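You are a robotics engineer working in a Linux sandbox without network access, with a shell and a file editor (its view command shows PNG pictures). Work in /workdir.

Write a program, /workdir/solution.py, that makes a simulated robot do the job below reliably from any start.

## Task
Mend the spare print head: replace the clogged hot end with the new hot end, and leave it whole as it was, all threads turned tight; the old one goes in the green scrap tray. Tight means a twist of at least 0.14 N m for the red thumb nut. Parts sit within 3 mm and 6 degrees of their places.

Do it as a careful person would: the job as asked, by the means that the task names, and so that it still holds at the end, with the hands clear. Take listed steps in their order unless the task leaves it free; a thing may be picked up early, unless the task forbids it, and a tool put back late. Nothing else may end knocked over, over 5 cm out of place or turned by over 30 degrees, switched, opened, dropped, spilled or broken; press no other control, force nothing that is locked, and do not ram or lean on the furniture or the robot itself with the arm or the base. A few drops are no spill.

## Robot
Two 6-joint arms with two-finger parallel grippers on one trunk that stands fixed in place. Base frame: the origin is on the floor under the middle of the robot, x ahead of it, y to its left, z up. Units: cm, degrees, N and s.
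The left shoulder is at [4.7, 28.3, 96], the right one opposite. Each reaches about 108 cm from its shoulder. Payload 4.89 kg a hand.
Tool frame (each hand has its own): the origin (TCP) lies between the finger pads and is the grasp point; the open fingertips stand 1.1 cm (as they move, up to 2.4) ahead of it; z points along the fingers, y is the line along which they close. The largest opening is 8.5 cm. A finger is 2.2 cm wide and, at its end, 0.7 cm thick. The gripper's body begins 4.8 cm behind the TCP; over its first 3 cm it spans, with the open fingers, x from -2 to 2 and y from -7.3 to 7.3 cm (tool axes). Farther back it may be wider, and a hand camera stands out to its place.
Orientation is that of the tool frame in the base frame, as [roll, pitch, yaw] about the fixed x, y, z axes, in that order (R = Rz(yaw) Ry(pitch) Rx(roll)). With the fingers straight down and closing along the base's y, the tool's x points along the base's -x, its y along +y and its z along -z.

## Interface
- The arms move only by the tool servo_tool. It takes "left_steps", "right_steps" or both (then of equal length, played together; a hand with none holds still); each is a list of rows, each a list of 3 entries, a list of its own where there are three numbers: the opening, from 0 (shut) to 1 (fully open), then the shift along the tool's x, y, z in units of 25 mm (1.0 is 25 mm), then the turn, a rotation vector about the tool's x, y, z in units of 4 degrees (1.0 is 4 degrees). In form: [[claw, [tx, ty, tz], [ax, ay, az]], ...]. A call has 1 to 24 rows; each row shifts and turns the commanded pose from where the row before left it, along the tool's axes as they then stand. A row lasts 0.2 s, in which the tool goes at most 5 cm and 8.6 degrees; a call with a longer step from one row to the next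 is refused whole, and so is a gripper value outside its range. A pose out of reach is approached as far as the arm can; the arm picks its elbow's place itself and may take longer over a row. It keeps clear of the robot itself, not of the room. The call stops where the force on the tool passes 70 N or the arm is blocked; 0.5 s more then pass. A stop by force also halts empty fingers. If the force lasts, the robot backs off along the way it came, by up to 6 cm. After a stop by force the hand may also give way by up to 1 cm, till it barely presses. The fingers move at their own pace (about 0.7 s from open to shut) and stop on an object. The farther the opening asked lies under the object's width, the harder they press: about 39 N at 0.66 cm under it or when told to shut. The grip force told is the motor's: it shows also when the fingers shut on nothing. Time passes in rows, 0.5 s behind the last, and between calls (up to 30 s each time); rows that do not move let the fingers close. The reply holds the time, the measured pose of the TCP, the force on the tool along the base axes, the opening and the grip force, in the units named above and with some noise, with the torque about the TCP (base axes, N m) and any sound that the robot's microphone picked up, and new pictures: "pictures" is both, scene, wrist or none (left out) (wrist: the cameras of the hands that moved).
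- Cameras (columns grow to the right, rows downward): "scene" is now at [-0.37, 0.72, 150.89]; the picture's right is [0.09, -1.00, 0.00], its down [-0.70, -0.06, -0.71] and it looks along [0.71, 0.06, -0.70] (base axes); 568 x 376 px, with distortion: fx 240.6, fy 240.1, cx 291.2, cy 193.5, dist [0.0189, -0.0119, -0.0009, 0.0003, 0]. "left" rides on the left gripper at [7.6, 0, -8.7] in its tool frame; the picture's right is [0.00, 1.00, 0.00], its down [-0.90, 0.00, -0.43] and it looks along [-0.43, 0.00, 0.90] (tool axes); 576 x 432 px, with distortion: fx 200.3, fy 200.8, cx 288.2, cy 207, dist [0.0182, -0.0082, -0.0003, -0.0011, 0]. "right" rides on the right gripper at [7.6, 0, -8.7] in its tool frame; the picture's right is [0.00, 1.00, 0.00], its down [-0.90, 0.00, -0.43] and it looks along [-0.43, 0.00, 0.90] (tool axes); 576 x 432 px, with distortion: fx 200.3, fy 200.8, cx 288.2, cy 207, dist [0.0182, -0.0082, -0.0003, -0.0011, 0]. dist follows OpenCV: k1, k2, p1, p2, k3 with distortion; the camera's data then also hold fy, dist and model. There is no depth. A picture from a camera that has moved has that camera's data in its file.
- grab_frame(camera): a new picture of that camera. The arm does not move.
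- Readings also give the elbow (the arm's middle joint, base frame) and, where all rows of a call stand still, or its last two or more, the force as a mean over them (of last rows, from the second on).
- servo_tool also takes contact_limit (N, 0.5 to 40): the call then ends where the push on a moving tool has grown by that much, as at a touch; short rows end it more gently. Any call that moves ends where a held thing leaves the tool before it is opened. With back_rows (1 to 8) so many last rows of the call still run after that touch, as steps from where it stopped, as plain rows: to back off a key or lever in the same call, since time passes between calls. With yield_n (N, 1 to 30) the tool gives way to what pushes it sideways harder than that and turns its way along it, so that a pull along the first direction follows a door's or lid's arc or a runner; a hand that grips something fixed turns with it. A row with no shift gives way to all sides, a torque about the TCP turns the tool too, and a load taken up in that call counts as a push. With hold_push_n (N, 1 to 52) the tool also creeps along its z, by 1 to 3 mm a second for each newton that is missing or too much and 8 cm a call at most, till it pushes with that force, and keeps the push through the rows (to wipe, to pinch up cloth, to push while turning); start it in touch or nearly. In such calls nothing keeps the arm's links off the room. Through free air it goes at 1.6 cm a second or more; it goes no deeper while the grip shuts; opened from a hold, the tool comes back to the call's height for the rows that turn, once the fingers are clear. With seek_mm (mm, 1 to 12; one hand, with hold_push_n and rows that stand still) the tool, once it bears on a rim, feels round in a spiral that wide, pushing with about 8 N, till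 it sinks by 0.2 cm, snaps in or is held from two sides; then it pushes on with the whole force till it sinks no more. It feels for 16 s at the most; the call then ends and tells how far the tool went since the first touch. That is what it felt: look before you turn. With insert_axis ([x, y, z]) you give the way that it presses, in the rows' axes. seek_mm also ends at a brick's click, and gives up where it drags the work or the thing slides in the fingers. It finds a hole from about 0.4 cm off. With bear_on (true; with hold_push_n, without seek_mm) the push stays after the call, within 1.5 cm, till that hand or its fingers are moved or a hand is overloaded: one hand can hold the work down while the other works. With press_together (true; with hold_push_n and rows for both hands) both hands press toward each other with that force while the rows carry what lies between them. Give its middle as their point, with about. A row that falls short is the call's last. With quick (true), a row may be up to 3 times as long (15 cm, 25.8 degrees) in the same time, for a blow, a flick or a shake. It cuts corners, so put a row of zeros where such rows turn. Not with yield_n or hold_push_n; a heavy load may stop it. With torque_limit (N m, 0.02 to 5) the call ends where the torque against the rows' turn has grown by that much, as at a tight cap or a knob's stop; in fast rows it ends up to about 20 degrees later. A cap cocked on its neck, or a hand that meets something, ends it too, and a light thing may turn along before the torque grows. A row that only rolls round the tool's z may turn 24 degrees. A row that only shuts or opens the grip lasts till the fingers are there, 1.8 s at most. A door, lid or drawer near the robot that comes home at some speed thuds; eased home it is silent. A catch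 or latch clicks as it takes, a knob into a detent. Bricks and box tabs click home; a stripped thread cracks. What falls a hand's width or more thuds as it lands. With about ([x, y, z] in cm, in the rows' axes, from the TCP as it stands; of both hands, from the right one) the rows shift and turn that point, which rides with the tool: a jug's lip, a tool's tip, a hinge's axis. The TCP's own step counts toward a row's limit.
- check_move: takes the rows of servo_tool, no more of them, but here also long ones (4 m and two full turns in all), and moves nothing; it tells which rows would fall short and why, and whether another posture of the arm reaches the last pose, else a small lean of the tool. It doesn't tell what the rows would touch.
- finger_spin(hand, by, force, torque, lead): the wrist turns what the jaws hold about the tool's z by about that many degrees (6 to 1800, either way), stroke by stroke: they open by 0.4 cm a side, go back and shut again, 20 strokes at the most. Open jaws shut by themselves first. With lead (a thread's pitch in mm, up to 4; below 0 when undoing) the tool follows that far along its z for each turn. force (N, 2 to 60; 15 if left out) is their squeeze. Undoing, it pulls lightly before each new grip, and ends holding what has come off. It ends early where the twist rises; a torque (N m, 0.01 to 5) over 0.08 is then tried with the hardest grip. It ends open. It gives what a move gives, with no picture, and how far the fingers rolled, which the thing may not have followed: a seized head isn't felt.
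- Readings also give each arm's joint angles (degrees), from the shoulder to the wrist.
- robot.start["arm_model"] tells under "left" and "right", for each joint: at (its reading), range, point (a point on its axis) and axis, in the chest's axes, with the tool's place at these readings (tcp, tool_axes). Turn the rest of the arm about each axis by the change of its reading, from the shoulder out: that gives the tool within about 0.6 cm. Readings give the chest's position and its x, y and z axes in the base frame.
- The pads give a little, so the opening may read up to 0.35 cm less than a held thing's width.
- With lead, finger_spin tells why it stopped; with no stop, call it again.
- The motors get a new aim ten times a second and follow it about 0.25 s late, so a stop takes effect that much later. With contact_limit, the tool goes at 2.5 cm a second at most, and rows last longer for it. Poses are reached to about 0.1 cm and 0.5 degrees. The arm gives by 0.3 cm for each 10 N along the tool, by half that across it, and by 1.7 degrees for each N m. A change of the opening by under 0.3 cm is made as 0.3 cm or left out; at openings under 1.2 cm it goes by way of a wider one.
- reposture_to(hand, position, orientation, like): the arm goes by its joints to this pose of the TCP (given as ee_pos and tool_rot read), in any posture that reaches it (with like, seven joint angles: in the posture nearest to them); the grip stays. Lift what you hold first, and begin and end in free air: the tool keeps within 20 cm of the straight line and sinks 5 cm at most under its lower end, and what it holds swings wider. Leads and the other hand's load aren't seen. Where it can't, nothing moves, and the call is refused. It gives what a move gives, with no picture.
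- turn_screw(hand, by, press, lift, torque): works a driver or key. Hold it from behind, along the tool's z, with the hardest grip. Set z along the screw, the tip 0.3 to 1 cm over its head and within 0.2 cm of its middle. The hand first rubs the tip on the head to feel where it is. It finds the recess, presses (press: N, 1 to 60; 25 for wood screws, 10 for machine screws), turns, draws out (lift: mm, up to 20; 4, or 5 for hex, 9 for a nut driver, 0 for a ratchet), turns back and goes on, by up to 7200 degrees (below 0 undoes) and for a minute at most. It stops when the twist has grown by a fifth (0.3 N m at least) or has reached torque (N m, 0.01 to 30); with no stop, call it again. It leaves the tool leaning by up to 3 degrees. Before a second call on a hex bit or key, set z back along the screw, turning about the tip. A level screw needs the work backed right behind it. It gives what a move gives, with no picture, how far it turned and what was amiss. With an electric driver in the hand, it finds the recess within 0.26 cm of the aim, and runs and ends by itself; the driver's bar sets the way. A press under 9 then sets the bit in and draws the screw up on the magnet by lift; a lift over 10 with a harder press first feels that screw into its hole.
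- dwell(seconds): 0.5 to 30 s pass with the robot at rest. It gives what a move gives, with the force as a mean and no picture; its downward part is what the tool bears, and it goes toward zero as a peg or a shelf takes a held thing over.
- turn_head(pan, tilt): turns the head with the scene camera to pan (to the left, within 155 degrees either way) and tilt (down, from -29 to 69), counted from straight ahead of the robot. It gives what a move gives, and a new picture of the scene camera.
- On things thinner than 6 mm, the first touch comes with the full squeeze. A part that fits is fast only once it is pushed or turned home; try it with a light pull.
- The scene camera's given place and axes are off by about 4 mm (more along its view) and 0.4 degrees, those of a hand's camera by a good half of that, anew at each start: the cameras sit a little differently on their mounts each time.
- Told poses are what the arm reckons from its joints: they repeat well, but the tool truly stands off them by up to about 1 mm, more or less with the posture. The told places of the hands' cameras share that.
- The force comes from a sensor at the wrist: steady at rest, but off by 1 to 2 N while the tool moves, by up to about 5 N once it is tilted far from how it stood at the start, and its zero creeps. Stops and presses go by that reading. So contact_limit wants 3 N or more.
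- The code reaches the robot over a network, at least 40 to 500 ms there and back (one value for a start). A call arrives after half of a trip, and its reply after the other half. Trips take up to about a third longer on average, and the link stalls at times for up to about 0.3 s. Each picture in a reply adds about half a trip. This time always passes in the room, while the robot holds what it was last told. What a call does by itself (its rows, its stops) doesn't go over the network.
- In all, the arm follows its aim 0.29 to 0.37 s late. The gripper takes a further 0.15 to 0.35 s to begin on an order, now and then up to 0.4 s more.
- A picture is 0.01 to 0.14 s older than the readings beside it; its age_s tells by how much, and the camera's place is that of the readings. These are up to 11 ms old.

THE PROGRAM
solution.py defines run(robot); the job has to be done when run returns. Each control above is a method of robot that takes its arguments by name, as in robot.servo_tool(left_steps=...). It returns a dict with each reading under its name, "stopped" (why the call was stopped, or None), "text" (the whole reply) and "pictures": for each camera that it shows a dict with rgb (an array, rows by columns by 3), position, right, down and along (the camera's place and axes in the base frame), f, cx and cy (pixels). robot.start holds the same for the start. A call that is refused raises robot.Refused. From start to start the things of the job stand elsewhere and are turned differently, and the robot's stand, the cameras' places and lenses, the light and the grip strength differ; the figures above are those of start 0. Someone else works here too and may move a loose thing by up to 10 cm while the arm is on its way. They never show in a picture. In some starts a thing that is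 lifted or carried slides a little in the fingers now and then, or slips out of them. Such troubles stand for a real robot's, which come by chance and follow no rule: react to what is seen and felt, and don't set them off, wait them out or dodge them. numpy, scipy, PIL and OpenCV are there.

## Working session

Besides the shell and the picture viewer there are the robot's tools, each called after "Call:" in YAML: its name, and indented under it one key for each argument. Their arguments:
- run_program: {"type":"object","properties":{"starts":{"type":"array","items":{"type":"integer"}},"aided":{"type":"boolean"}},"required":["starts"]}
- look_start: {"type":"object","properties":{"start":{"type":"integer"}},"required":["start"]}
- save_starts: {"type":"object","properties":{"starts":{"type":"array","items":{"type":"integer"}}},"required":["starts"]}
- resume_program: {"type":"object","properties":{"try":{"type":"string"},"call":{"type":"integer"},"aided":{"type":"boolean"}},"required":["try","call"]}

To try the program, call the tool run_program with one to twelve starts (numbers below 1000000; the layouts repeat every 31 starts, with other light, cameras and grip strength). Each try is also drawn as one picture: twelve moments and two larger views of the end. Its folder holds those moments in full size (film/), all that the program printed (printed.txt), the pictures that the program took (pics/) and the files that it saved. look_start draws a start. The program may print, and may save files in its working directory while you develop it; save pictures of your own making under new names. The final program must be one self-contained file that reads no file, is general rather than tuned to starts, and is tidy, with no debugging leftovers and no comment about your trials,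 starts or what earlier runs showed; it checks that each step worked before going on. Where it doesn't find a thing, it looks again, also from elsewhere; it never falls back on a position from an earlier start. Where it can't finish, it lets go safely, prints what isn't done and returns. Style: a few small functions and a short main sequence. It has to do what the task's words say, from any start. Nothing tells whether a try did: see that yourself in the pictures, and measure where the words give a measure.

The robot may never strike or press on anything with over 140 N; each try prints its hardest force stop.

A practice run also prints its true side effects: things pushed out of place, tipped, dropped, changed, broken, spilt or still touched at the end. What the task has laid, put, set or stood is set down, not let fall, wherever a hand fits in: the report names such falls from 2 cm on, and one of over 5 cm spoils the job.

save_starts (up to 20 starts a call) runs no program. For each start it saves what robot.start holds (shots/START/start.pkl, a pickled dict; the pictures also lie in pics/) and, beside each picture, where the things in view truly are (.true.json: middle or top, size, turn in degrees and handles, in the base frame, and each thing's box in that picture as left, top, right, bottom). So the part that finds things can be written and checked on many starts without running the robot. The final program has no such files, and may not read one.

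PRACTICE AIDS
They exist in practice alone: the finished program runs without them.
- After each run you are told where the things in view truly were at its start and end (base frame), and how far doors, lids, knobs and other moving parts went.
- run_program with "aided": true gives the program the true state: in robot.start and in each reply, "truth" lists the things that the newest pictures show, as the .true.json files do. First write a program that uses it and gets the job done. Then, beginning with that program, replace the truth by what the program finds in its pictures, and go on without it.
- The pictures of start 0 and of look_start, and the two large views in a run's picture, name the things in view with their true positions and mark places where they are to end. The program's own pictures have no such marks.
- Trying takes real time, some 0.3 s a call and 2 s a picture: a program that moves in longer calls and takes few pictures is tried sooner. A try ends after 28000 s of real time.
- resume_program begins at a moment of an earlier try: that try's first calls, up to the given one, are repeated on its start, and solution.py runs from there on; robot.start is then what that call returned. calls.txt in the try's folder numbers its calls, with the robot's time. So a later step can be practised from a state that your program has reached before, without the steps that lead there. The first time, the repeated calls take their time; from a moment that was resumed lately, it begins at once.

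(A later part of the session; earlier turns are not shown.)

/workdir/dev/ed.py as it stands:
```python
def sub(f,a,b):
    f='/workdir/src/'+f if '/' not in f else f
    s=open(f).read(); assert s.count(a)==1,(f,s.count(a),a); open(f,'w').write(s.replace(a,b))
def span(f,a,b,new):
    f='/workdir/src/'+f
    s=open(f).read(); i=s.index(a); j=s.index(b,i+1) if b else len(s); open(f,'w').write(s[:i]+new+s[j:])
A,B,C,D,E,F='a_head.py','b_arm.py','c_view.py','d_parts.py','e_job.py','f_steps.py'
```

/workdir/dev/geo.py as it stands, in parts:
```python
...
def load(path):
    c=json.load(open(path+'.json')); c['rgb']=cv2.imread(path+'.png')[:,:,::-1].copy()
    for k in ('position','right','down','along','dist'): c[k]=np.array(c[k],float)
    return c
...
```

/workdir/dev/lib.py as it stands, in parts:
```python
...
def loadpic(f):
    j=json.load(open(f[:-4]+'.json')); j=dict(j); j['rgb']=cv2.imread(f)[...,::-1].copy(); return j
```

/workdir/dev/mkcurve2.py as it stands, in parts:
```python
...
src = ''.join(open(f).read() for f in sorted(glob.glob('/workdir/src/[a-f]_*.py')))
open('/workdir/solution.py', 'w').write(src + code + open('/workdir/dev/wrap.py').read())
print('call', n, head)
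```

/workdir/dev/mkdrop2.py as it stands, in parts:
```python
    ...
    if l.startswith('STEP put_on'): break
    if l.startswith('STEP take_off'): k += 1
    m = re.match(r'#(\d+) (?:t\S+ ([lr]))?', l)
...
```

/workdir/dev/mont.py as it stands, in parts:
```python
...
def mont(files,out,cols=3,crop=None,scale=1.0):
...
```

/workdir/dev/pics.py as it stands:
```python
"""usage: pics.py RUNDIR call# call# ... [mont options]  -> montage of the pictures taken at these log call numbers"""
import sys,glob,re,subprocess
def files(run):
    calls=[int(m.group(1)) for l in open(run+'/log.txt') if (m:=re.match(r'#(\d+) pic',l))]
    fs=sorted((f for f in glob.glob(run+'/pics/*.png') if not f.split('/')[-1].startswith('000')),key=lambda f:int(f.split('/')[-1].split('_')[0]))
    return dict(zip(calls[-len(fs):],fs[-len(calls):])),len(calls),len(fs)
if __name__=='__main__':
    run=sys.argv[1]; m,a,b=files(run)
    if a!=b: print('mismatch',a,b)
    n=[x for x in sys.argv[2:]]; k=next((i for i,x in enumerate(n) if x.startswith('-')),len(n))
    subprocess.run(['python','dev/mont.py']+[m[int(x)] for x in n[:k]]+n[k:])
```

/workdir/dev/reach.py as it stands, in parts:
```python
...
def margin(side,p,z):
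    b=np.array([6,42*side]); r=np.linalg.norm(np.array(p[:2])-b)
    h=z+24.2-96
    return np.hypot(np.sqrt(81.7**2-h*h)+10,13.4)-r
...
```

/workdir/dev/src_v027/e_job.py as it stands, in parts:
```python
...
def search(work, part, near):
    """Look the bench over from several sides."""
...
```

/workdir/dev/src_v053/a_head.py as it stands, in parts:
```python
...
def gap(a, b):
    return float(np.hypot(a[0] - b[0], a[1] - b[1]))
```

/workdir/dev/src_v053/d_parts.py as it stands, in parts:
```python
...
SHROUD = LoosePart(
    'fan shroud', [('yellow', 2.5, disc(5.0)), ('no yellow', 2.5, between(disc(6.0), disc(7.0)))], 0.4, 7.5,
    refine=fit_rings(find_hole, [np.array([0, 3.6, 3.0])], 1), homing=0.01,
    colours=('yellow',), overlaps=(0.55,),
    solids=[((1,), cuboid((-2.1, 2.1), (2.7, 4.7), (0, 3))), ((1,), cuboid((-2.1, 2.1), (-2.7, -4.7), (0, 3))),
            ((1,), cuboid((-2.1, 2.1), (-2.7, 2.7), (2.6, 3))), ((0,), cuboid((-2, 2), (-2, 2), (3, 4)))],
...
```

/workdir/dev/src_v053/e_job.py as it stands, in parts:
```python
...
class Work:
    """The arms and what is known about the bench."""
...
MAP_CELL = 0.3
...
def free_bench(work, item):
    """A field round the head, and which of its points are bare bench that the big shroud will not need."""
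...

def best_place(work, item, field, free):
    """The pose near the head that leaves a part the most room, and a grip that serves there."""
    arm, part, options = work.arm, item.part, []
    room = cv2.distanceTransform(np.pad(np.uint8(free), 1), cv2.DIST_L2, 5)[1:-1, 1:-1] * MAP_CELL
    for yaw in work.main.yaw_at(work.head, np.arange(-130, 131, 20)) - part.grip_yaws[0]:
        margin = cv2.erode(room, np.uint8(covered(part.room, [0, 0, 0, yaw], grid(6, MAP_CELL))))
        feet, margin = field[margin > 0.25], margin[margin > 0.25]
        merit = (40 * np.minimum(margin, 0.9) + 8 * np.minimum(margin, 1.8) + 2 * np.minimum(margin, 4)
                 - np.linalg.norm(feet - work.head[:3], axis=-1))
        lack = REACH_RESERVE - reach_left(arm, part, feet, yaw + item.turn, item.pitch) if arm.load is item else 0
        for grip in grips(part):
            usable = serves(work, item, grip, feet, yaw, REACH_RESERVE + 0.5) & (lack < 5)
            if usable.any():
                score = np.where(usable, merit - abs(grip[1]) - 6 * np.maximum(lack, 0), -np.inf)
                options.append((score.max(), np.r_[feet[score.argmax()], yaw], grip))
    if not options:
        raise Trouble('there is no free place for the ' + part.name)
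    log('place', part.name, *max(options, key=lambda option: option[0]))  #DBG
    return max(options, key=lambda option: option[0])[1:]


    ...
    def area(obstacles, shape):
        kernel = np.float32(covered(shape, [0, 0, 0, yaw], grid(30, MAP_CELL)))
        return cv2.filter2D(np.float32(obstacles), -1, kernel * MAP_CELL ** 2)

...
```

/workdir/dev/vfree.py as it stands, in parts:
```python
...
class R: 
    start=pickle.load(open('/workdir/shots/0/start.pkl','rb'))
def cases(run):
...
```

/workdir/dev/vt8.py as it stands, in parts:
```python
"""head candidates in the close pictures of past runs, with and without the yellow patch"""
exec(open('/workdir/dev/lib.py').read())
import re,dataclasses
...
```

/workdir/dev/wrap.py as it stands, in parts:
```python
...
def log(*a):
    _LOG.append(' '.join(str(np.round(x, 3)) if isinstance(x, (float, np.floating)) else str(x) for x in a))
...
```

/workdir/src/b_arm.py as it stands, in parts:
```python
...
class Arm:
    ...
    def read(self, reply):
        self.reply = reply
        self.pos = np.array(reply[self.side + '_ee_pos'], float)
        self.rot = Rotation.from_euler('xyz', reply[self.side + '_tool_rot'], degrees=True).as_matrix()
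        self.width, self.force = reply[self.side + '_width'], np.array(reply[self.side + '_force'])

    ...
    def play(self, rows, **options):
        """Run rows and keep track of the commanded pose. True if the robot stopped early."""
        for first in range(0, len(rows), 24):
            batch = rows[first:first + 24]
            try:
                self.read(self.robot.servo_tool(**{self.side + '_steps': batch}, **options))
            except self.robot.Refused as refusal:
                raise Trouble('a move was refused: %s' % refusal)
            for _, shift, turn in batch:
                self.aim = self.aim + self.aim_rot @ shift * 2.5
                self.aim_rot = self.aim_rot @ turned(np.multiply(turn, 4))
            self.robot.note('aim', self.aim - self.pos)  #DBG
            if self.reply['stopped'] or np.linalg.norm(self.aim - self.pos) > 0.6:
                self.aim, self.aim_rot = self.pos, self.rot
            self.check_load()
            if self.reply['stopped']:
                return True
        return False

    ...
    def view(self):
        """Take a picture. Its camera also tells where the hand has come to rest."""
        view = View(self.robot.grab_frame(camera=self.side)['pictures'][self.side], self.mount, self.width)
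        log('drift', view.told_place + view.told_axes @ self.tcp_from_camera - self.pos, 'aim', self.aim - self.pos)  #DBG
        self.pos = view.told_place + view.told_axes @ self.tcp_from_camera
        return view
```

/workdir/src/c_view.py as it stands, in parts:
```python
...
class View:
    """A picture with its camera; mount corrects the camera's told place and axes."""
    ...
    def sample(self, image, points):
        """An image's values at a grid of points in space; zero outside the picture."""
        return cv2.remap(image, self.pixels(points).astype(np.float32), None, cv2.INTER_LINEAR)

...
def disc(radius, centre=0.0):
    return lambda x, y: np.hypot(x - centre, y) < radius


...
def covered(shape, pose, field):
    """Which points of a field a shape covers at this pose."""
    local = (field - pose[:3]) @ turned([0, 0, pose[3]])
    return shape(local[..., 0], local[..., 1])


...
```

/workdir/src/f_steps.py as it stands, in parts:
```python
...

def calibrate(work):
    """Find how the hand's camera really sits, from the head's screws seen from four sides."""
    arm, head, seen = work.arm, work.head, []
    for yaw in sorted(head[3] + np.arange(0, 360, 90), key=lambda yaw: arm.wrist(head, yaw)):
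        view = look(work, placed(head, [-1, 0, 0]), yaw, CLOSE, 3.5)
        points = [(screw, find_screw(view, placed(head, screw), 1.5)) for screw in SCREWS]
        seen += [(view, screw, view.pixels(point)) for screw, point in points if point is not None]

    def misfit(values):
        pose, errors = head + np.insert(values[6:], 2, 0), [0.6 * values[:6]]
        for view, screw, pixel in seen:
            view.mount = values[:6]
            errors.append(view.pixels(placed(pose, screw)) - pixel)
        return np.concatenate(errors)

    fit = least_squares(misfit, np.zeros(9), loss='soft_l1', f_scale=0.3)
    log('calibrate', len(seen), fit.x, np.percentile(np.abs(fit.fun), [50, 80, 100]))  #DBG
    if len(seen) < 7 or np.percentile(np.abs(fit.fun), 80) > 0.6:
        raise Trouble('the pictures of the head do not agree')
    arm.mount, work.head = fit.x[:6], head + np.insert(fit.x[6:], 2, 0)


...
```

Call:
run_program:
  starts: [124,129,133]

```text
start 124: the program ran to its end; ended at 1097 s after 488 calls; force stops 0; side effects: none; picture: runs/059_start124/film.png
truly, at the start (base frame, cm): spare print head middle [74.9, -3.9, 83.0], turned -62.0 degrees; new hot end middle [87.7, -9.8, 81.1], turned 175.0 degrees; fan shroud middle [75.7, -5.4, 83.6], turned -62.0 degrees; red thumb nut middle [72.5, -7.1, 85.7], turned -62.0 degrees; red thumb nut middle [78.8, -3.7, 85.7], turned -62.0 degrees; clogged hot end middle [75.9, -5.9, 83.0], turned -62.0 degrees; green scrap tray top [61.5, 11.3, 80.4], turned -45.0 degrees; cross screwdriver middle [62.9, 46.0, 92.5], turned 39.0 degrees; green scrap tray middle [61.5, 11.3, 81.1], turned -45.0 degrees; red spare gear middle [70.7, 26.2, 80.7], turned -5.0 degrees; yellow spare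 gear middle [77.8, 18.4, 80.7], turned -45.0 degrees; blue spare gear middle [77.1, 24.8, 80.7], turned -25.0 degrees; yellow filament offcut middle [77.9, 29.9, 80.1], turned -37.0 degrees
truly, at the end (base frame, cm): spare print head middle [75.2, -4.8, 83.0], turned -60.0 degrees; new hot end middle [76.3, -6.7, 83.0], turned -60.0 degrees; fan shroud middle [76.2, -6.3, 83.6], turned -60.0 degrees; red thumb nut middle [72.9, -8.0, 85.7], turned 161.0 degrees; red thumb nut middle [79.2, -4.5, 85.7], turned 166.0 degrees; clogged hot end middle [62.0, 11.0, 81.5], turned -45.0 degrees; green scrap tray top [61.5, 11.3, 80.4], turned -45.0 degrees; cross screwdriver middle [62.9, 46.0, 92.5], turned 39.0 degrees; wiping cloth middle [45.5, 62.3, 91.3], its own corners [[28.4, 62.5, 91.3], [44.6, 45.7, 91.4], [61.7, 61.9, 91.3], [45.5, 78.6, 91.3]], 100% lying open; red spare gear middle [70.7, 26.2, 80.7], turned -5.0 degrees
truly, parts that move: dryer start button slides from 0 (shut) to 2 (open) mm: -0 at the start, -0 to -0 on the way, -0 at the end; dryer heat dial turns from 0 (shut) to 240 (open) degrees: 0 at the start, 0 to 0 on the way, 0 at the end
put on: the print head is not where it was
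calls 488 time 1096.5 cpu 35

start 129: the program ran to its end; ended at 965 s after 472 calls; force stops 0; side effects: none; picture: runs/059_start129/film.png
truly, at the start (base frame, cm): spare print head middle [87.9, -9.1, 83.0], turned -60.0 degrees; new hot end middle [74.8, -11.9, 81.1], turned 171.0 degrees; fan shroud middle [88.7, -10.6, 83.6], turned -60.0 degrees; red thumb nut middle [85.6, -12.4, 85.7], turned -60.0 degrees; red thumb nut middle [91.9, -8.8, 85.7], turned -60.0 degrees; green scrap tray top [68.6, 4.2, 80.4], turned -45.0 degrees; cross screwdriver middle [70.0, 38.9, 92.5], turned 39.0 degrees; green scrap tray middle [68.6, 4.2, 81.1], turned -45.0 degrees; red spare gear middle [77.8, 19.1, 80.7], turned -5.0 degrees; wiping cloth middle [52.6, 55.2, 91.3], its own corners [[35.5, 55.4, 91.3], [51.6, 38.6, 91.4], [68.8, 54.8, 91.3], [52.7, 71.6, 91.3]], 100% lying open; blue spare gear middle [84.1, 17.7, 80.7], turned -25.0 degrees; yellow filament offcut middle [85.0, 22.8, 80.1], turned -37.0 degrees; yellow spare gear middle [84.9, 11.3, 80.7], turned -45.0 degrees
truly, at the end (base frame, cm): spare print head middle [83.8, -10.2, 83.0], turned -62.0 degrees; new hot end middle [84.9, -12.1, 83.0], turned -62.0 degrees; fan shroud middle [84.6, -11.6, 83.6], turned -62.0 degrees; red thumb nut middle [81.4, -13.3, 85.7], turned 141.0 degrees; red thumb nut middle [87.8, -10.0, 85.7], turned 171.0 degrees; clogged hot end middle [68.8, 3.9, 81.5], turned -45.0 degrees; green scrap tray top [68.6, 4.2, 80.4], turned -45.0 degrees; wiping cloth middle [52.6, 55.2, 91.3], its own corners [[35.5, 55.4, 91.3], [51.6, 38.6, 91.4], [68.8, 54.8, 91.3], [52.7, 71.6, 91.3]], 100% lying open; cross screwdriver middle [70.0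, 38.9, 92.5], turned 39.0 degrees
truly, parts that move: dryer start button slides from 0 (shut) to 2 (open) mm: -0 at the start, -0 to -0 on the way, -0 at the end; dryer heat dial turns from 0 (shut) to 240 (open) degrees: 0 at the start, 0 to 0 on the way, 0 at the end
calls 472 time 964.7 cpu 35

start 133: the program ran to its end; ended at 1219 s after 562 calls; force stops 0; side effects: none; picture: runs/059_start133/film.png
truly, at the start (base frame, cm): spare print head middle [82.6, 3.7, 83.0], turned -50.0 degrees; new hot end middle [95.5, -9.6, 81.1], turned -176.0 degrees; fan shroud middle [83.6, 2.5, 83.6], turned -50.0 degrees; red thumb nut middle [80.9, 0.2, 85.7], turned -50.0 degrees; red thumb nut middle [86.4, 4.8, 85.7], turned -50.0 degrees; green scrap tray top [65.1, 14.8, 80.4], turned -45.0 degrees; cross screwdriver middle [66.5, 49.5, 92.5], turned 39.0 degrees; green scrap tray middle [65.1, 14.8, 81.1], turned -45.0 degrees; red spare gear middle [74.2, 29.7, 80.7], turned -5.0 degrees; wiping cloth middle [49.1, 65.8, 91.3], its own corners [[32.0, 66.0, 91.3], [48.1, 49.2, 91.4], [65.2, 65.4, 91.3], [49.1, 82.2, 91.3]], 100% lying open; blue spare gear middle [80.6, 28.3, 80.7], turned -25.0 degrees; yellow spare gear middle [81.3, 21.9, 80.7], turned -45.0 degrees
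truly, at the end (base frame, cm): spare print head middle [81.8, 3.8, 83.0], turned -52.0 degrees; new hot end middle [83.2, 2.0, 83.0], turned -53.0 degrees; fan shroud middle [82.9, 2.4, 83.6], turned -52.0 degrees; red thumb nut middle [80.0, 0.3, 85.7], turned 168.0 degrees; red thumb nut middle [85.7, 4.7, 85.7], turned 155.0 degrees; clogged hot end middle [65.4, 14.3, 81.5], turned -45.0 degrees; green scrap tray top [65.1, 14.8, 80.4], turned -45.0 degrees; cross screwdriver middle [66.5, 49.5, 92.5], turned 39.0 degrees; wiping cloth middle [49.1, 65.8, 91.3], its own corners [[32.0, 66.0, 91.3], [48.1, 49.2, 91.4], [65.2, 65.4, 91.3], [49.1, 82.2, 91.3]], 100% lying open
truly, parts that move: dryer start button slides from 0 (shut) to 2 (open) mm: -0 at the start, -0 to -0 on the way, -0 at the end; dryer heat dial turns from 0 (shut) to 240 (open) degrees: 0 at the start, 0 to 0 on the way, 0 at the end
put on: the fingers did not shut on the new hot end
put on: the new hot end slipped out of the fingers
calls 562 time 1218.6 cpu 40
```

```bash
cd /workdir && n=$(grep -n "not where it was" runs/059_start124/log.txt | head -1 | cut -d: -f1); sed -n "$((n-12)),$((n+1))p" runs/059_start124/log.txt | cut -c1-190; grep -n "follow\|put on" src/f_steps.py; sed -n 1,12p dev/mont.py; grep -c grab runs/058_start133/calls.txt; sed -n 205,232p runs/058_start133/calls.txt | sed 's/servo_tool/sv/; s/grab_frame/PIC/' | tr '\n' ';'
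```

```text
#270 t607.2 r n6  [82.64, -17.77, 90.66] [-179.7, -0.1, -51.9] j6 -120.1 w 5.83 F [-1.2, 0.2, -0.8] Mz 0.02  aim [-0.   -0.08 -0.07]
#271 t611.3 r n16 {'contact_limit': 3.5} [82.67, -17.79, 85.33] [-179.8, 0.0, -51.9] j6 -120.2 w 5.83 F [-0.7, -0.5, -0.4] Mz -0.02  aim [-0.03 -0.06  0.04]
#272 t613.4 r n1  [82.66, -17.79, 85.35] [-179.8, 0.0, -51.9] j6 -120.1 w 4.0 F [-0.8, -0.6, -0.4] Mz 0.0  aim [-0.01 -0.03 -0.  ]
#273 pic right
drift [ 0.05 -0.09 -0.01] aim [-0.01 -0.03 -0.  ]
grip_error fan shroud [-0.06  0.06  0.  ] [0.98]
#274 t615.6 r n4  [82.66, -17.81, 92.56] [179.8, 0.2, -51.9] j6 -120.1 w 4.0 F [-0.6, -0.6, -1.9] Mz -0.02  aim [-0.01 -0.01  0.11]
#275 t620.3 r n19  [76.13, -5.97, 92.64] [179.8, 0.0, 29.5] j6 168.0 w 4.0 F [0.1, -0.5, -1.6] Mz -0.02  aim [-0.08 -0.08  0.01]
#276 pic right
drift [ 0.09 -0.06  0.03] aim [-0.04 -0.04  0.  ]
grip_error fan shroud [-0.01  0.    0.  ] [0.98]
follow None [0.74, 0.84, 0.99, 0.35]
TROUBLE the print head is not where it was
STEP put_on fan shroud
127:    """Rows that turn clockwise, at most rate degrees each, and follow the thread."""
250:    head = follow_head(view, work.head, 0.9)
251:    log('follow', None if head is None else head - work.head, best_match.scores)  #DBG
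import sys,cv2,numpy as np
def mont(files,out,cols=3,crop=None,scale=1.0):
    ims=[]
    for f in files:
        im=cv2.imread(f) if isinstance(f,str) else f
        if crop: im=im[crop[1]:crop[3],crop[0]:crop[2]]
        if scale!=1: im=cv2.resize(im,None,fx=scale,fy=scale,interpolation=cv2.INTER_CUBIC if scale>1 else cv2.INTER_AREA)
        im=im.copy()
        if isinstance(f,str): cv2.putText(im,f.split('/')[-1][:-4],(3,14),0,0.5,(0,255,255),1)
        ims.append(im)
    h=max(i.shape[0] for i in ims); w=max(i.shape[1] for i in ims)
    rows=(len(ims)+cols-1)//cols
248
205 433.0 s sv;206 433.1 s PIC;207 444.5 s sv;208 444.6 s PIC;209 446.5 s sv;210 446.7 s PIC;211 449.1 s sv;212 449.3 s PIC;213 451.2 s sv;214 451.4 s PIC;215 453.9 s sv;216 454.1 s PIC;217 460.8 s sv;218 461.0 s PIC;219 463.3 s sv;220 463.4 s PIC;221 465.8 s sv;222 465.9 s PIC;223 472.0 s sv;224 472.2 s PIC;225 474.6 s sv;226 474.8 s PIC;227 484.4 s sv;228 484.5 s PIC;229 486.6 s sv;230 486.8 s PIC;231 489.1 s sv;232 489.3 s PIC;
```

```bash
cd /workdir && sed -n 140,192p runs/058_start133/calls.txt | sed 's/servo_tool/sv/; s/grab_frame/PIC/' | tr '\n' ';'; echo; cat > dev/callpic.py <<'E'
import sys,glob
def files(run):
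    calls=[int(l.split()[0]) for l in open(run+'/calls.txt') if 'grab_frame' in l]
    fs=sorted((f for f in glob.glob(run+'/pics/*.png') if not f.split('/')[-1].startswith('000')),key=lambda f:int(f.split('/')[-1].split('_')[0]))
    return dict(zip(calls,fs)),len(calls),len(fs)
if __name__=='__main__':
    m,a,b=files(sys.argv[1]); print(a,b,[(k,v.split('/')[-1][:-4]) for k,v in m.items() if int(sys.argv[2])<=k<=int(sys.argv[3])])
E
python dev/callpic.py runs/058_start133 100 200; python dev/callpic.py runs/059_start124 270 280; python dev/pics.py runs/059_start124 276
```

```text
140 275.7 s sv;141 277.1 s sv;142 278.6 s sv;143 286.7 s sv;144 286.9 s PIC;145 289.6 s sv;146 289.8 s PIC;147 292.0 s sv;148 292.2 s PIC;149 294.5 s sv;150 294.7 s PIC;151 296.6 s sv;152 296.8 s PIC;153 301.9 s sv;154 302.1 s PIC;155 306.9 s sv;156 309.1 s sv;157 310.4 s sv;158 313.7 s sv;159 314.6 s sv;160 316.4 s sv;161 318.1 s sv;162 319.5 s sv;163 323.9 s sv;164 325.2 s sv;165 329.0 s sv;166 330.4 s sv;167 335.1 s sv;168 336.9 s sv;169 340.6 s sv;170 342.0 s sv;171 347.2 s sv;172 349.8 s sv;173 353.6 s sv;174 354.9 s sv;175 359.0 s sv;176 360.4 s sv;177 364.1 s sv;178 365.7 s sv;179 372.1 s sv;180 374.3 s sv;181 378.1 s sv;182 379.4 s sv;183 383.0 s sv;184 384.4 s sv;185 388.1 s sv;186 389.7 s sv;187 393.8 s sv;188 395.1 s sv;189 398.9 s sv;190 400.4 s sv;191 401.6 s sv;192 403.0 s sv;
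248 248 [(132, '163_left'), (144, '177_left'), (146, '179_left'), (148, '181_left'), (150, '183_left'), (152, '185_left'), (154, '188_left'), (195, '234_left')]
89 89 [(273, '320_right'), (276, '323_right')]
```

View /tmp/m.png

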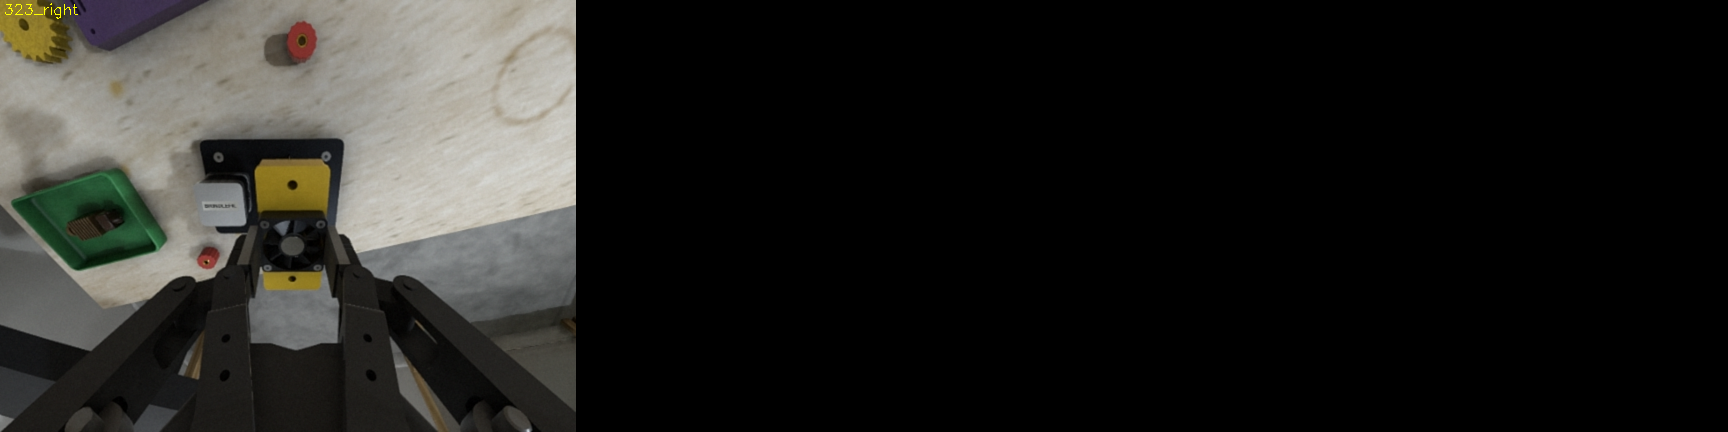

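```bash
cd /workdir && sed -n 193,208p runs/058_start133/calls.txt | sed 's/servo_tool/sv/; s/grab_frame/PIC/' | tr '\n' ';'; echo; python dev/callpic.py runs/058_start133 195 214; sed -n 12,30p dev/mont.py; cd runs/058_start133/pics; python ../../../dev/mont.py 179_left.png 234_left.png 246_left.png 249_left.png -c 2; python - <<'E'
import json
for n in ('234','246'): print(json.load(open(n+'_left.json'))['position'])
E
```

```text
193 404.1 s sv;194 407.7 s sv;195 407.9 s PIC;196 412.2 s sv;197 414.6 s sv;198 416.0 s sv;199 418.5 s sv;200 419.5 s sv;201 423.6 s sv;202 426.3 s sv;203 427.6 s sv;204 429.0 s sv;205 433.0 s sv;206 433.1 s PIC;207 444.5 s sv;208 444.6 s PIC;
248 248 [(195, '234_left'), (206, '246_left'), (208, '249_left'), (210, '251_left'), (212, '253_left'), (214, '255_left')]
    rows=(len(ims)+cols-1)//cols
    M=np.zeros((rows*h,cols*w,3),np.uint8)
    for k,i in enumerate(ims): M[k//cols*h:k//cols*h+i.shape[0],k%cols*w:k%cols*w+i.shape[1]]=i
    cv2.imwrite(out,M)
if __name__=='__main__':
    import argparse
    p=argparse.ArgumentParser();p.add_argument('files',nargs='+');p.add_argument('-o',default='/tmp/m.png');p.add_argument('-c',type=int,default=3);p.add_argument('--crop');p.add_argument('-s',type=float,default=1)
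    a=p.parse_args(); mont(a.files,a.o,a.c,a.crop and [int(x) for x in a.crop.split(',')],a.s)
[86.44, -1.23, 100.19]
[62.81, 3.35, 100.26]
```

View /tmp/m.png

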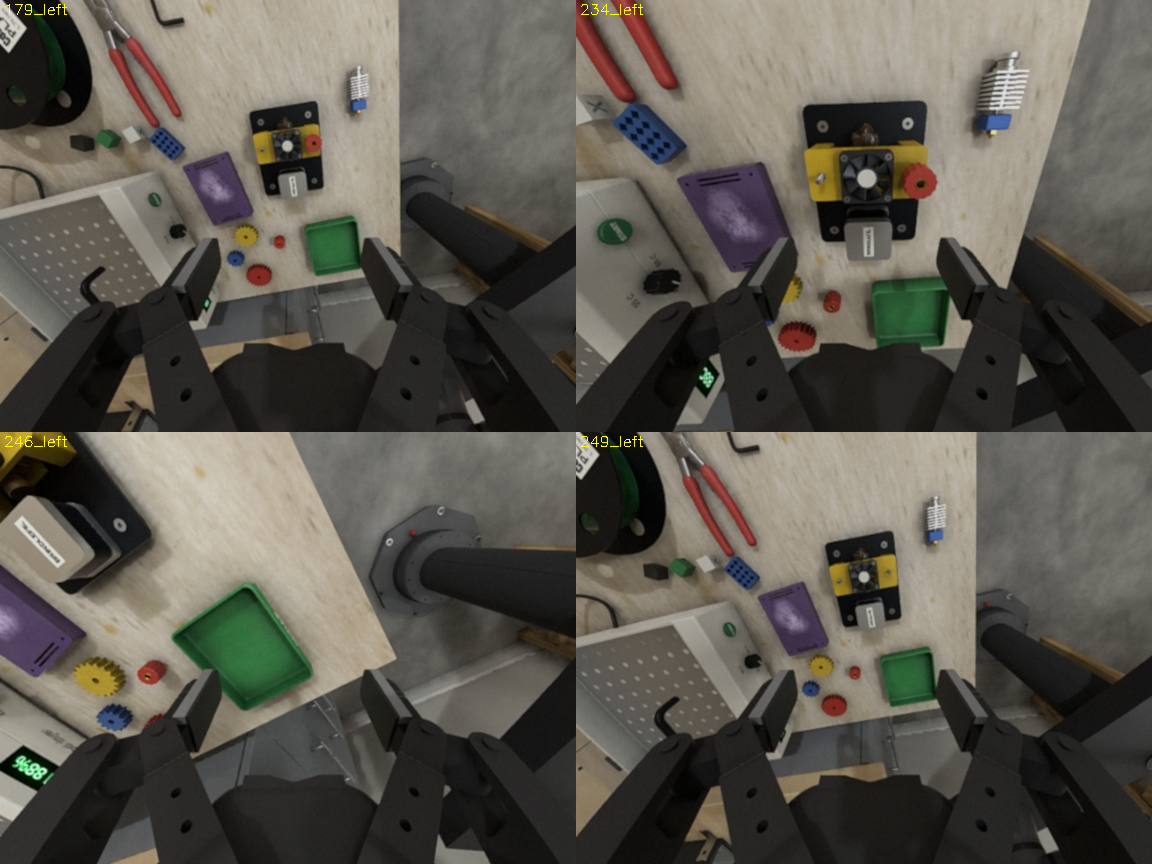

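```bash
cd /workdir && python - <<'E'
import glob,re,numpy as np
n=0; tot={}
for f in sorted(glob.glob('runs/0*/log.txt')):
    if int(f[5:8])<25: continue
    L=open(f).read().split('\n')
    if not any(l.startswith('STEP set_up') for l in L): continue
    n+=1
    for i,l in enumerate(L):
        m=re.match(r'TROUBLE the (.*) slipped out',l)
        if not m: continue
        tot[m[1]]=tot.get(m[1],0)+1
        j=max(k for k in range(i) if L[k].startswith('#') and ' n' in L[k][:24])
        p=[float(v) for v in re.search(r'\[([-\d., ]+)\]',L[j])[1].split(',')]
        nx=next((x for x in L[i:] if x.startswith(('locate','lie','survey')) and m[1] in x and 'None' not in x),'')
        q=re.search(r'\[([-\d. ]+)\]',nx)
        q=q and [float(v) for v in q[1].split()]
        print(f[5:-8],m[1][-7:],'z%.0f'%p[2],'d %.1f'%np.hypot(p[0]-q[0],p[1]-q[1]) if q else '?', 'cl' if 'contact' in L[j] else '',end=' | ')
print(n,tot)
E
grep -h "^survey\|^locate\|^lie" runs/059_start133/log.txt | head -3 | cut -c1-200
```

```text
027_start37  shroud z92 ?  | 027_start37  shroud z93 ?  | 027_start41 hot end z91 ?  | 027_start43  shroud z93 ?  | 037_start14 hot end z90 ?  | 037_start41  shroud z93 ?  | 038_start16 hot end z90 ?  | 038_start16  shroud z93 ?  | 038_start25 hot end z90 ?  | 038_start26 umb nut z90 ?  | 038_start26 umb nut z90 ?  | 038_start27 hot end z90 ?  | 038_start27 umb nut z90 ?  | 038_start30  shroud z93 ?  | 050_start67 hot end z90 ?  | 050_start89 hot end z91 ?  | 050_start89 hot end z91 ?  | 051_start104 hot end z95 ?  | 051_start104 hot end z90 ?  | 051_start104 hot end z90 ?  | 053_start113 umb nut z90 ?  | 053_start121  shroud z92 ?  | 059_start133 hot end z91 ?  | 84 {'fan shroud': 7, 'new hot end': 12, 'thumb nut': 4}
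```

```bash
cd /workdir && for r in 038_start26 038_start27 053_start113; do grep -n -A45 "TROUBLE the thumb nut slipped" runs/$r/log.txt | grep -v "^[0-9]*-\(#\|drift\|cand\|STEP\|--\)" | head -4 | cut -c1-170;  grep -B1 "TROUBLE the thumb nut slipped" runs/$r/log.txt | grep "^#" | cut -c1-250; done; grep -n "DBG" src/e_job.py | cut -c1-150
```

```text
670:TROUBLE the thumb nut slipped out of the fingers
673-   TRUTH nuts [((83.4, -4.6, 81.1), 156.0, 90), ((72.8, -0.6, 85.7), 176.0, 0)]
687-fit thumb nut [0.91] [83.5  -4.43 81.06] up [-0.4  -0.92 -0.01] [209.75  19.05 206.68  18.75]
700-place fan shroud 43.1 [ 79.16 -13.25  79.98 140.68] (90, 0)
1071:TROUBLE the thumb nut slipped out of the fingers
1087-fit thumb nut [0.84] [89.71  8.08 80.83] up [0.01 0.01 1.  ] [ 45.16 177.09  68.97 177.47]
1092-inspect print head [ 82.43  12.9   79.93 -32.66] [0.97, 0.97, 0.98, 0.98]
1093-grip thumb nut (90, -6)
584:TROUBLE the thumb nut slipped out of the fingers
601-fit thumb nut [0.86] [ 93.05 -24.38  80.84] up [0.01 0.   1.  ] [ 34.21 158.28  59.78 155.4 ]
606-inspect print head [ 83.09  -6.26  79.94 314.64] [0.97, 0.97, 0.98, 0.98]
607-grip thumb nut (90, 0)
#389 t844.0 r n4  [92.96, -24.37, 89.92] [180.0, 0.2, -54.4] j6 -122.9 w 0.0 F [-0.7, -0.5, -0.6] Mz 0.01 stopped in row 4 (right hand): the held thing left the tool; the commanded pose is now the measured one aim [0.03 0.   0.1 ]
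83:        log('inspect', part.name, pose, getattr(best_match, 'scores', ''))  #DBG
215:    log('hold', *max(options, key=lambda option: option[0]))  #DBG
250:    log('place', part.name, *max(options, key=lambda option: option[0]))  #DBG
270:    log('open place', field.reshape(-1, 3)[cost.argmin()], yaw, cost.min(), reserve.ravel()[cost.argmin()])  #DBG
365:    log('draw out', top, way, hindrance(way) / 4)  #DBG
411:    log('lower', touched, arm.pos[2] - end[2])  #DBG
460:    log('height', item.part.name, error)  #DBG
```

```bash
cd /workdir && python dev/callpic.py runs/058_start129 195 290
```

```text
114 114 [(195, '233_right'), (197, '235_right'), (199, '237_right'), (201, '239_right'), (203, '241_right'), (212, '251_right'), (214, '253_right'), (216, '255_right'), (218, '257_right'), (220, '260_right'), (222, '262_right'), (224, '264_right'), (226, '266_right'), (228, '268_right'), (230, '270_right'), (232, '272_right'), (234, '274_right'), (236, '277_right'), (238, '279_right'), (240, '281_right'), (242, '283_right'), (249, '291_right'), (251, '293_right'), (253, '295_right'), (255, '297_right'), (257, '299_right'), (259, '301_right'), (261, '303_right'), (263, '305_right'), (275, '318_right'), (277, '320_right'), (279, '322_right'), (281, '324_right'), (283, '327_right'), (285, '329_right')]
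```

```bash
cd /workdir/runs/058_start129/pics; python ../../../dev/mont.py 241_right.png 251_right.png 255_right.png 283_right.png 291_right.png 318_right.png -c 3 -s 0.8
```

```text
(no output)
```

View /tmp/m.png

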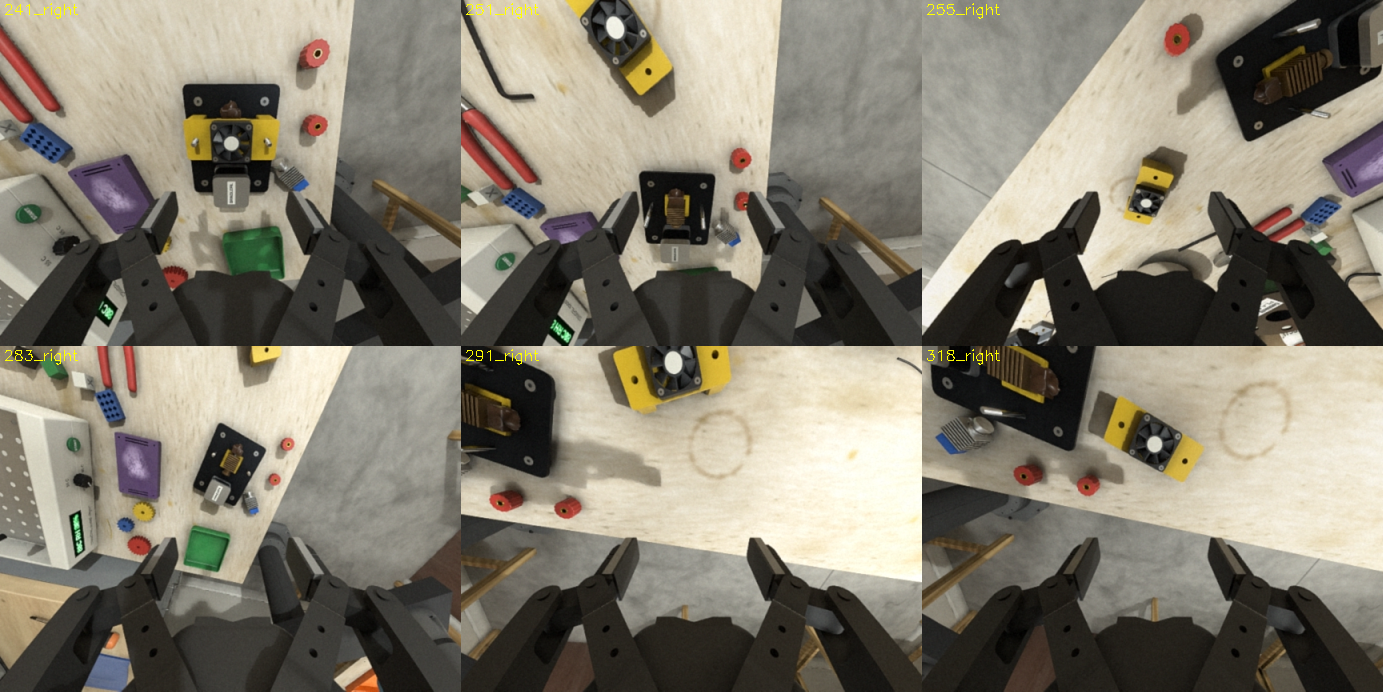

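```bash
cd /workdir && ls -t dev/*.py | head -40 | tr '\n' ' '; cat dev/lib.py; grep -l "best_place\|free_bench" dev/*.py; grep -h "^place" runs/053_start110/log.txt | head -5
```

```text
dev/callpic.py dev/final_v058.py dev/mkcurve2.py dev/mkcurve.py dev/mktight.py dev/mkdrop2.py dev/exp_drop2.py dev/mkdrop.py dev/exp_drop30.py dev/exp_drop.py dev/verdict.py dev/vfit2.py dev/wrap.py dev/ed.py dev/vfit.py dev/vcol.py dev/fit.py dev/vrib.py dev/exp_slip2.py dev/exp_slip.py dev/solution_v027.py dev/vt8.py dev/vfree.py dev/vplan.py dev/vt11.py dev/vt10.py dev/vt9.py dev/pics.py dev/lib.py dev/dry.py dev/table.py dev/vt6.py dev/vt7.py dev/vt5.py dev/vt4.py dev/vt3.py dev/vt2.py dev/vt1.py dev/collect1.py dev/explore7.py import glob,pickle,json,sys
exec(''.join(open(f).read() for f in sorted(glob.glob('/workdir/src/[a-f]_*.py'))))
np.set_printoptions(precision=2,suppress=True,linewidth=200)
VERB=False
def log(*a):
    if VERB: print(*a)
def tpose(t,d): return np.r_[(np.array(t['centre'])+d*unit(t['yaw']))[:2],80,t['yaw']]
def loadpic(f):
    j=json.load(open(f[:-4]+'.json')); j=dict(j); j['rgb']=cv2.imread(f)[...,::-1].copy(); return j
dev/exp_drop.py
dev/exp_drop30.py
dev/final_v058.py
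dev/solution_v027.py
dev/vfree.py
place fan shroud 44.173 [ 87.45  -9.9   79.93 141.07] (90, 0)
place thumb nut 44.458 [ 74.25 -12.3   79.93 141.07] (90, 0)
place fan shroud 44.186 [ 87.25 -10.19  79.93 141.06] (90, 0)
place thumb nut 39.194 [ 78.85 -15.59  79.93 241.06] (90, 0)
place fan shroud 43.497 [ 87.51  -8.38  79.93 141.07] (90, 0)
```

```bash
cd /workdir && python - <<'E'
exec(open('/workdir/dev/ed.py').read())
sub(E,'''def best_place(work, item, field, free):
    """The pose near the head that leaves a part the most room, and a grip that serves there."""
    arm, part, options = work.arm, item.part, []
    room = cv2.distanceTransform(np.pad(np.uint8(free), 1), cv2.DIST_L2, 5)[1:-1, 1:-1] * MAP_CELL
''','''def depth_in(area):
    """How far each point of the field lies inside an area."""
    return cv2.distanceTransform(np.uint8(area), cv2.DIST_L2, 5) * MAP_CELL


def best_place(work, item, field, free):
    """A roomy pose for a part, near the head and away from the bench's edge, and a grip that serves there."""
    arm, part, options = work.arm, item.part, []
    room = depth_in(np.pad(free, 1))[1:-1, 1:-1]
    inland = depth_in(depth_in(~free) < 10) - 10        # from the floor, which is wider than any clutter
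''')
sub(E,'''        feet, margin = field[margin > 0.25], margin[margin > 0.25]
        merit = (40 * np.minimum(margin, 0.9) + 8 * np.minimum(margin, 1.8) + 2 * np.minimum(margin, 4)
                 - np.linalg.norm(feet - work.head[:3], axis=-1))
''','''        merit = (np.interp(margin, (0, 0.9, 1.8, 4), (0, 45, 54, 58)) + np.interp(inland, (0, 7, 14), (0, W1, W2))
                 - np.linalg.norm(field - work.head[:3], axis=-1))
        feet, merit = field[margin > 0.25], merit[margin > 0.25]
''')
E
cat > dev/vedge.py <<'E'
exec(open('/workdir/dev/lib.py').read())
import re,types
sys.path.insert(0,'/workdir/dev'); import pics,mont
start=pickle.load(open('/workdir/shots/0/start.pkl','rb'))
vec=lambda l:[float(v) for v in l.split('[')[1].split(']')[0].split()]
ims=[];done=set()
for run in sorted(glob.glob('/workdir/runs/05[0139]_*')):
    s=int(run.split('start')[1])
    if s%31 in done: continue
    done.add(s%31)
    L=open(run+'/log.txt').read().split('\n'); m=pics.files(run)[0]
    i=next(k for k,l in enumerate(L) if l.startswith('STEP take_off'))
    j=next(k for k in range(i,len(L)) if L[k].startswith('place'))
    head=np.array(vec([l for l in L[:j] if l.startswith('inspect print head [')][-1]))
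    mount=np.array(vec([l for l in L[:j] if l.startswith('calibrate')][-1])[:6])
    cs=[l for l in L[:j] if ' pic ' in l][-4:]; side=cs[0].split()[-1]
    views=[View(loadpic(m[int(l.split()[0][1:])]),mount,8.5) for l in cs]
    work=Work(types.SimpleNamespace(start=start)); work.head=head
    work.main=work.arm=work.left if side=='left' else work.right
    wide_views=lambda w,p:views
    work.old_end.place=head; field,free0=free_bench(work,work.nuts[0])
    inland=depth_in(depth_in(~free0)<10)-10
    im=np.uint8(views[0].sample(np.float32(views[0].rgb),field)[...,::-1]*0.4+np.where(free0,150,0)[...,None]); im[inland<0,0]=120
    out=[]
    for (W1,W2),col in (((0,0),(0,0,255)),(eval(sys.argv[1]),(0,160,0))):
        free=free0.copy(); res=[]
        for item in work.nuts+[work.shroud]:
            f=free&~covered(SHROUD.room,best_place(work,work.shroud,field,free)[0],field) if item is not work.shroud else free
            p,g=best_place(work,item,field,f)
            ix=tuple(np.int32(np.round((p[:2]-field[0,0,:2])/MAP_CELL))[::-1])
            mg=depth_in(free)[covered(item.part.room,p,field)].min()
            res.append('%4.1f/%.1f/%2.0f/%d'%(inland[ix],mg,gap(p,head),abs(g[1])))
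            c=covered(item.part.room,p,field); im[c&~cv2.erode(np.uint8(c),np.ones((3,3))).astype(bool)]=col
            free&=~covered(disc(1.6),p,field)
        out.append(' '.join(res))
    print('%2d%s'%(s%31,side[0]),' | '.join(out))
    im=cv2.rotate(im[::-1].copy(),cv2.ROTATE_90_COUNTERCLOCKWISE); cv2.putText(im,str(s%31),(3,14),0,0.5,(0,255,255),1); ims.append(im)
mont.mont(ims,'/tmp/m.png',7)
E
python dev/vedge.py "(18,26)"
```

```text
30l  6.7/1.9/13/0  7.6/3.4/14/6  5.8/2.1/12/0 |  8.3/1.9/11/0 13.7/1.9/10/12  6.6/1.9/13/0Traceback (most recent call last):
  File "/workdir/dev/vedge.py", line 12, in <module>
    i=next(k for k,l in enumerate(L) if l.startswith('STEP take_off'))
StopIteration
```

View /tmp/m.png

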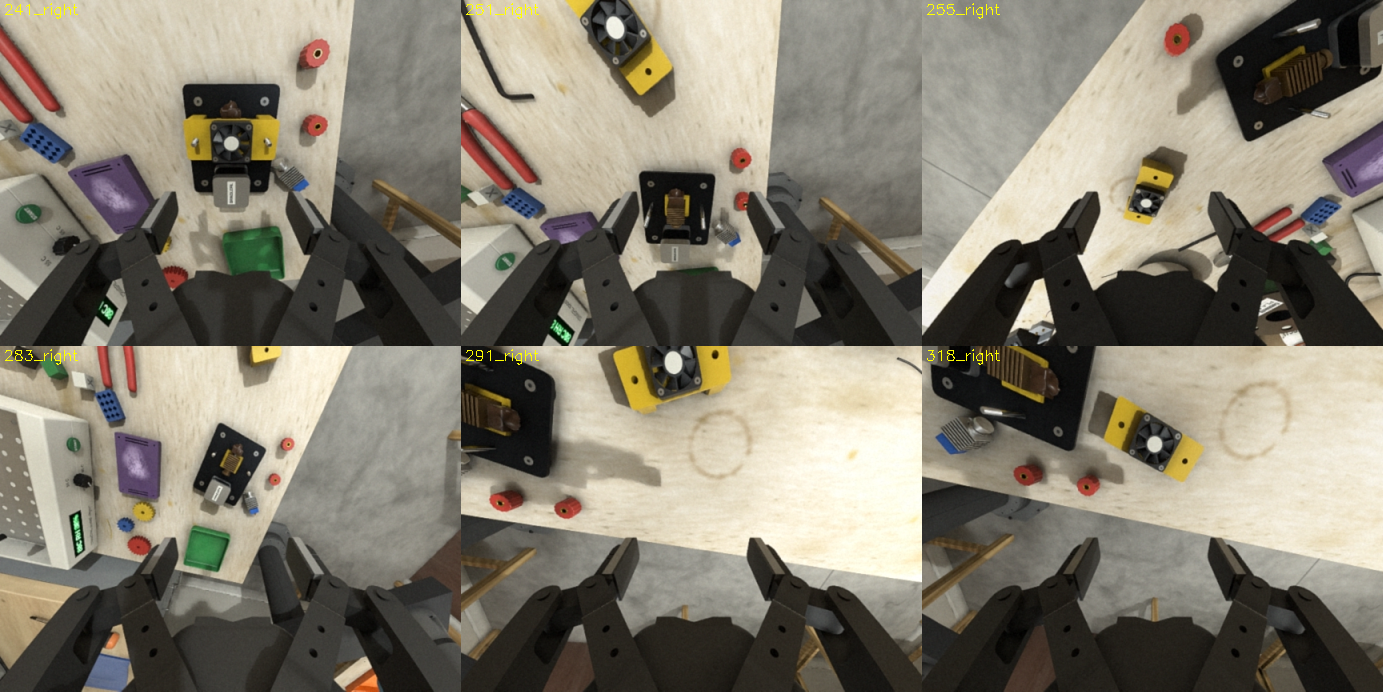

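```bash
cd /workdir && sed -i "s/    if s%31 in done: continue/    if s%31 in done or 'STEP take_off' not in open(run+'\/log.txt').read(): continue/" dev/vedge.py && python dev/vedge.py "(18,26)"
```

```text
30l  6.7/1.9/13/0  7.6/3.4/14/6  5.8/2.1/12/0 |  8.3/1.9/11/0 13.7/1.9/10/12  6.6/1.9/13/0
 2l  9.1/2.5/15/0  8.0/1.6/14/0  5.5/2.1/13/0 | 12.3/1.9/14/0 16.4/2.1/10/12  5.8/1.9/12/0
 4l  6.2/2.4/14/0  5.1/2.1/17/0 10.0/2.6/13/6 |  6.8/1.8/14/0 13.8/2.2/12/12 10.8/1.9/12/6
 5r  3.3/1.7/10/0  3.3/1.5/11/0  9.6/2.7/13/0 |  7.6/1.2/15/0 15.5/1.8/11/12  9.6/2.8/13/0
 9l  4.7/1.9/19/0  3.4/1.9/20/0  5.5/1.9/13/0 | 13.6/1.9/10/18  7.0/1.9/23/0  5.5/1.9/13/0
10r  3.3/1.9/15/0  2.4/1.1/ 9/0  5.4/1.5/13/0 |  3.9/1.8/16/0 12.9/1.5/11/12  5.5/1.5/13/0
13r  3.9/1.5/10/0  3.9/1.9/15/0  7.0/1.5/13/0 | 10.0/1.8/11/0  6.0/1.8/10/0 13.5/2.2/21/0
16r  7.2/3.5/12/0  7.0/2.1/16/0 15.6/3.7/14/0 |  8.7/1.9/10/0  8.5/1.9/15/0 14.8/2.8/13/0
18r  6.6/2.2/14/6  6.2/2.8/11/12  6.4/1.7/12/0 |  7.1/1.9/14/6 13.9/1.7/12/12  6.4/1.5/12/0
23l 12.2/1.9/17/0  3.0/1.3/13/0  4.9/1.5/13/6 | 12.5/1.9/17/0  4.3/1.7/12/0  7.0/2.1/14/12
27l  3.7/2.3/10/0  3.3/1.9/14/0  7.2/1.6/13/6 |  5.5/1.9/10/0 11.1/1.3/10/6 12.5/1.9/14/12
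 7r  3.0/1.9/10/0  4.1/2.1/14/0  8.5/2.8/14/0 |  4.7/1.8/13/0  3.3/1.9/10/0 10.2/2.3/14/0
 8r  3.7/2.3/10/0  3.7/2.3/12/0  6.2/0.8/13/0 | 15.6/1.3/ 9/6  8.9/1.9/15/0  6.2/0.8/13/0
11r  7.5/1.1/12/18  4.9/1.1/10/12  5.4/1.1/13/6 |  5.3/0.9/10/18  4.9/2.5/22/12  7.2/1.9/13/12
12r  2.4/1.3/10/0  3.0/1.9/17/0  7.5/1.9/13/0 | 14.6/1.3/10/12 14.1/1.8/15/18  6.6/1.9/14/0
14r  4.3/1.9/11/0  4.0/1.8/15/0 13.9/2.4/13/0 | 11.5/1.2/11/0  4.5/1.9/12/0 13.8/2.1/13/0
15r  6.2/4.0/12/0 11.0/2.9/12/0 13.3/3.8/14/0 | 12.3/1.8/11/0  8.5/1.9/10/0 14.5/3.7/15/0
 0r  4.3/1.8/13/0  8.6/1.5/10/0  6.4/1.9/13/0 |  8.7/1.9/10/0  8.6/1.5/10/0 11.2/3.9/21/0
 1r  3.0/1.7/11/0  3.4/1.8/16/0 11.2/1.9/12/0 |  4.1/1.9/12/0 10.6/1.8/12/12 12.3/1.7/12/0
 3r  6.6/2.3/12/6 12.8/2.4/11/12  7.1/1.3/13/0 |  7.0/1.9/11/6  4.6/1.8/12/0 13.8/2.5/14/12
 6r  3.7/1.9/10/0  4.2/1.7/12/0  8.2/3.2/15/0 |  4.9/1.9/10/0  8.5/1.3/14/0 11.3/1.9/15/0
17r  4.7/3.2/12/0  7.9/1.8/12/0 15.9/2.8/13/0 |  7.9/1.8/11/0 13.8/3.7/22/0 16.2/2.9/13/0
19r  3.2/1.9/10/0  4.3/2.5/12/0  9.6/3.1/13/0 | 12.8/1.8/11/6  7.0/1.9/14/0 11.4/1.9/12/0
20r  3.0/1.8/16/0  2.2/1.1/12/0  5.1/1.1/13/0 |  3.3/1.8/16/0  4.7/2.2/21/0  5.1/1.1/13/0
21r 11.6/3.4/13/0  4.1/1.8/11/0  9.7/3.8/16/0 | 13.3/1.9/11/0 13.9/1.9/15/0 12.1/1.9/13/0
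22r  4.3/2.9/11/0  5.5/2.7/12/0 15.4/1.6/12/0 |  7.0/2.2/11/0  6.8/1.8/11/0 15.4/1.6/12/0
25r  6.0/3.9/13/0  8.3/1.9/14/0 14.6/4.0/15/0 |  8.2/1.9/11/0 13.5/1.0/ 9/0 13.3/3.4/17/0
26r  8.8/3.6/13/0 14.1/2.7/13/0  8.7/3.8/14/0 | 11.5/2.0/12/0  7.5/1.9/11/0 13.9/4.1/16/0
28r  4.9/2.3/11/0 11.7/2.2/12/0  9.6/4.0/14/0 |  9.7/1.5/11/0 13.8/1.1/ 9/0 14.8/2.9/17/0
29r  3.3/1.5/11/0  4.7/2.1/16/0  4.7/0.8/12/0 |  6.8/1.8/10/0  4.5/1.7/10/0 15.0/1.3/12/12
```

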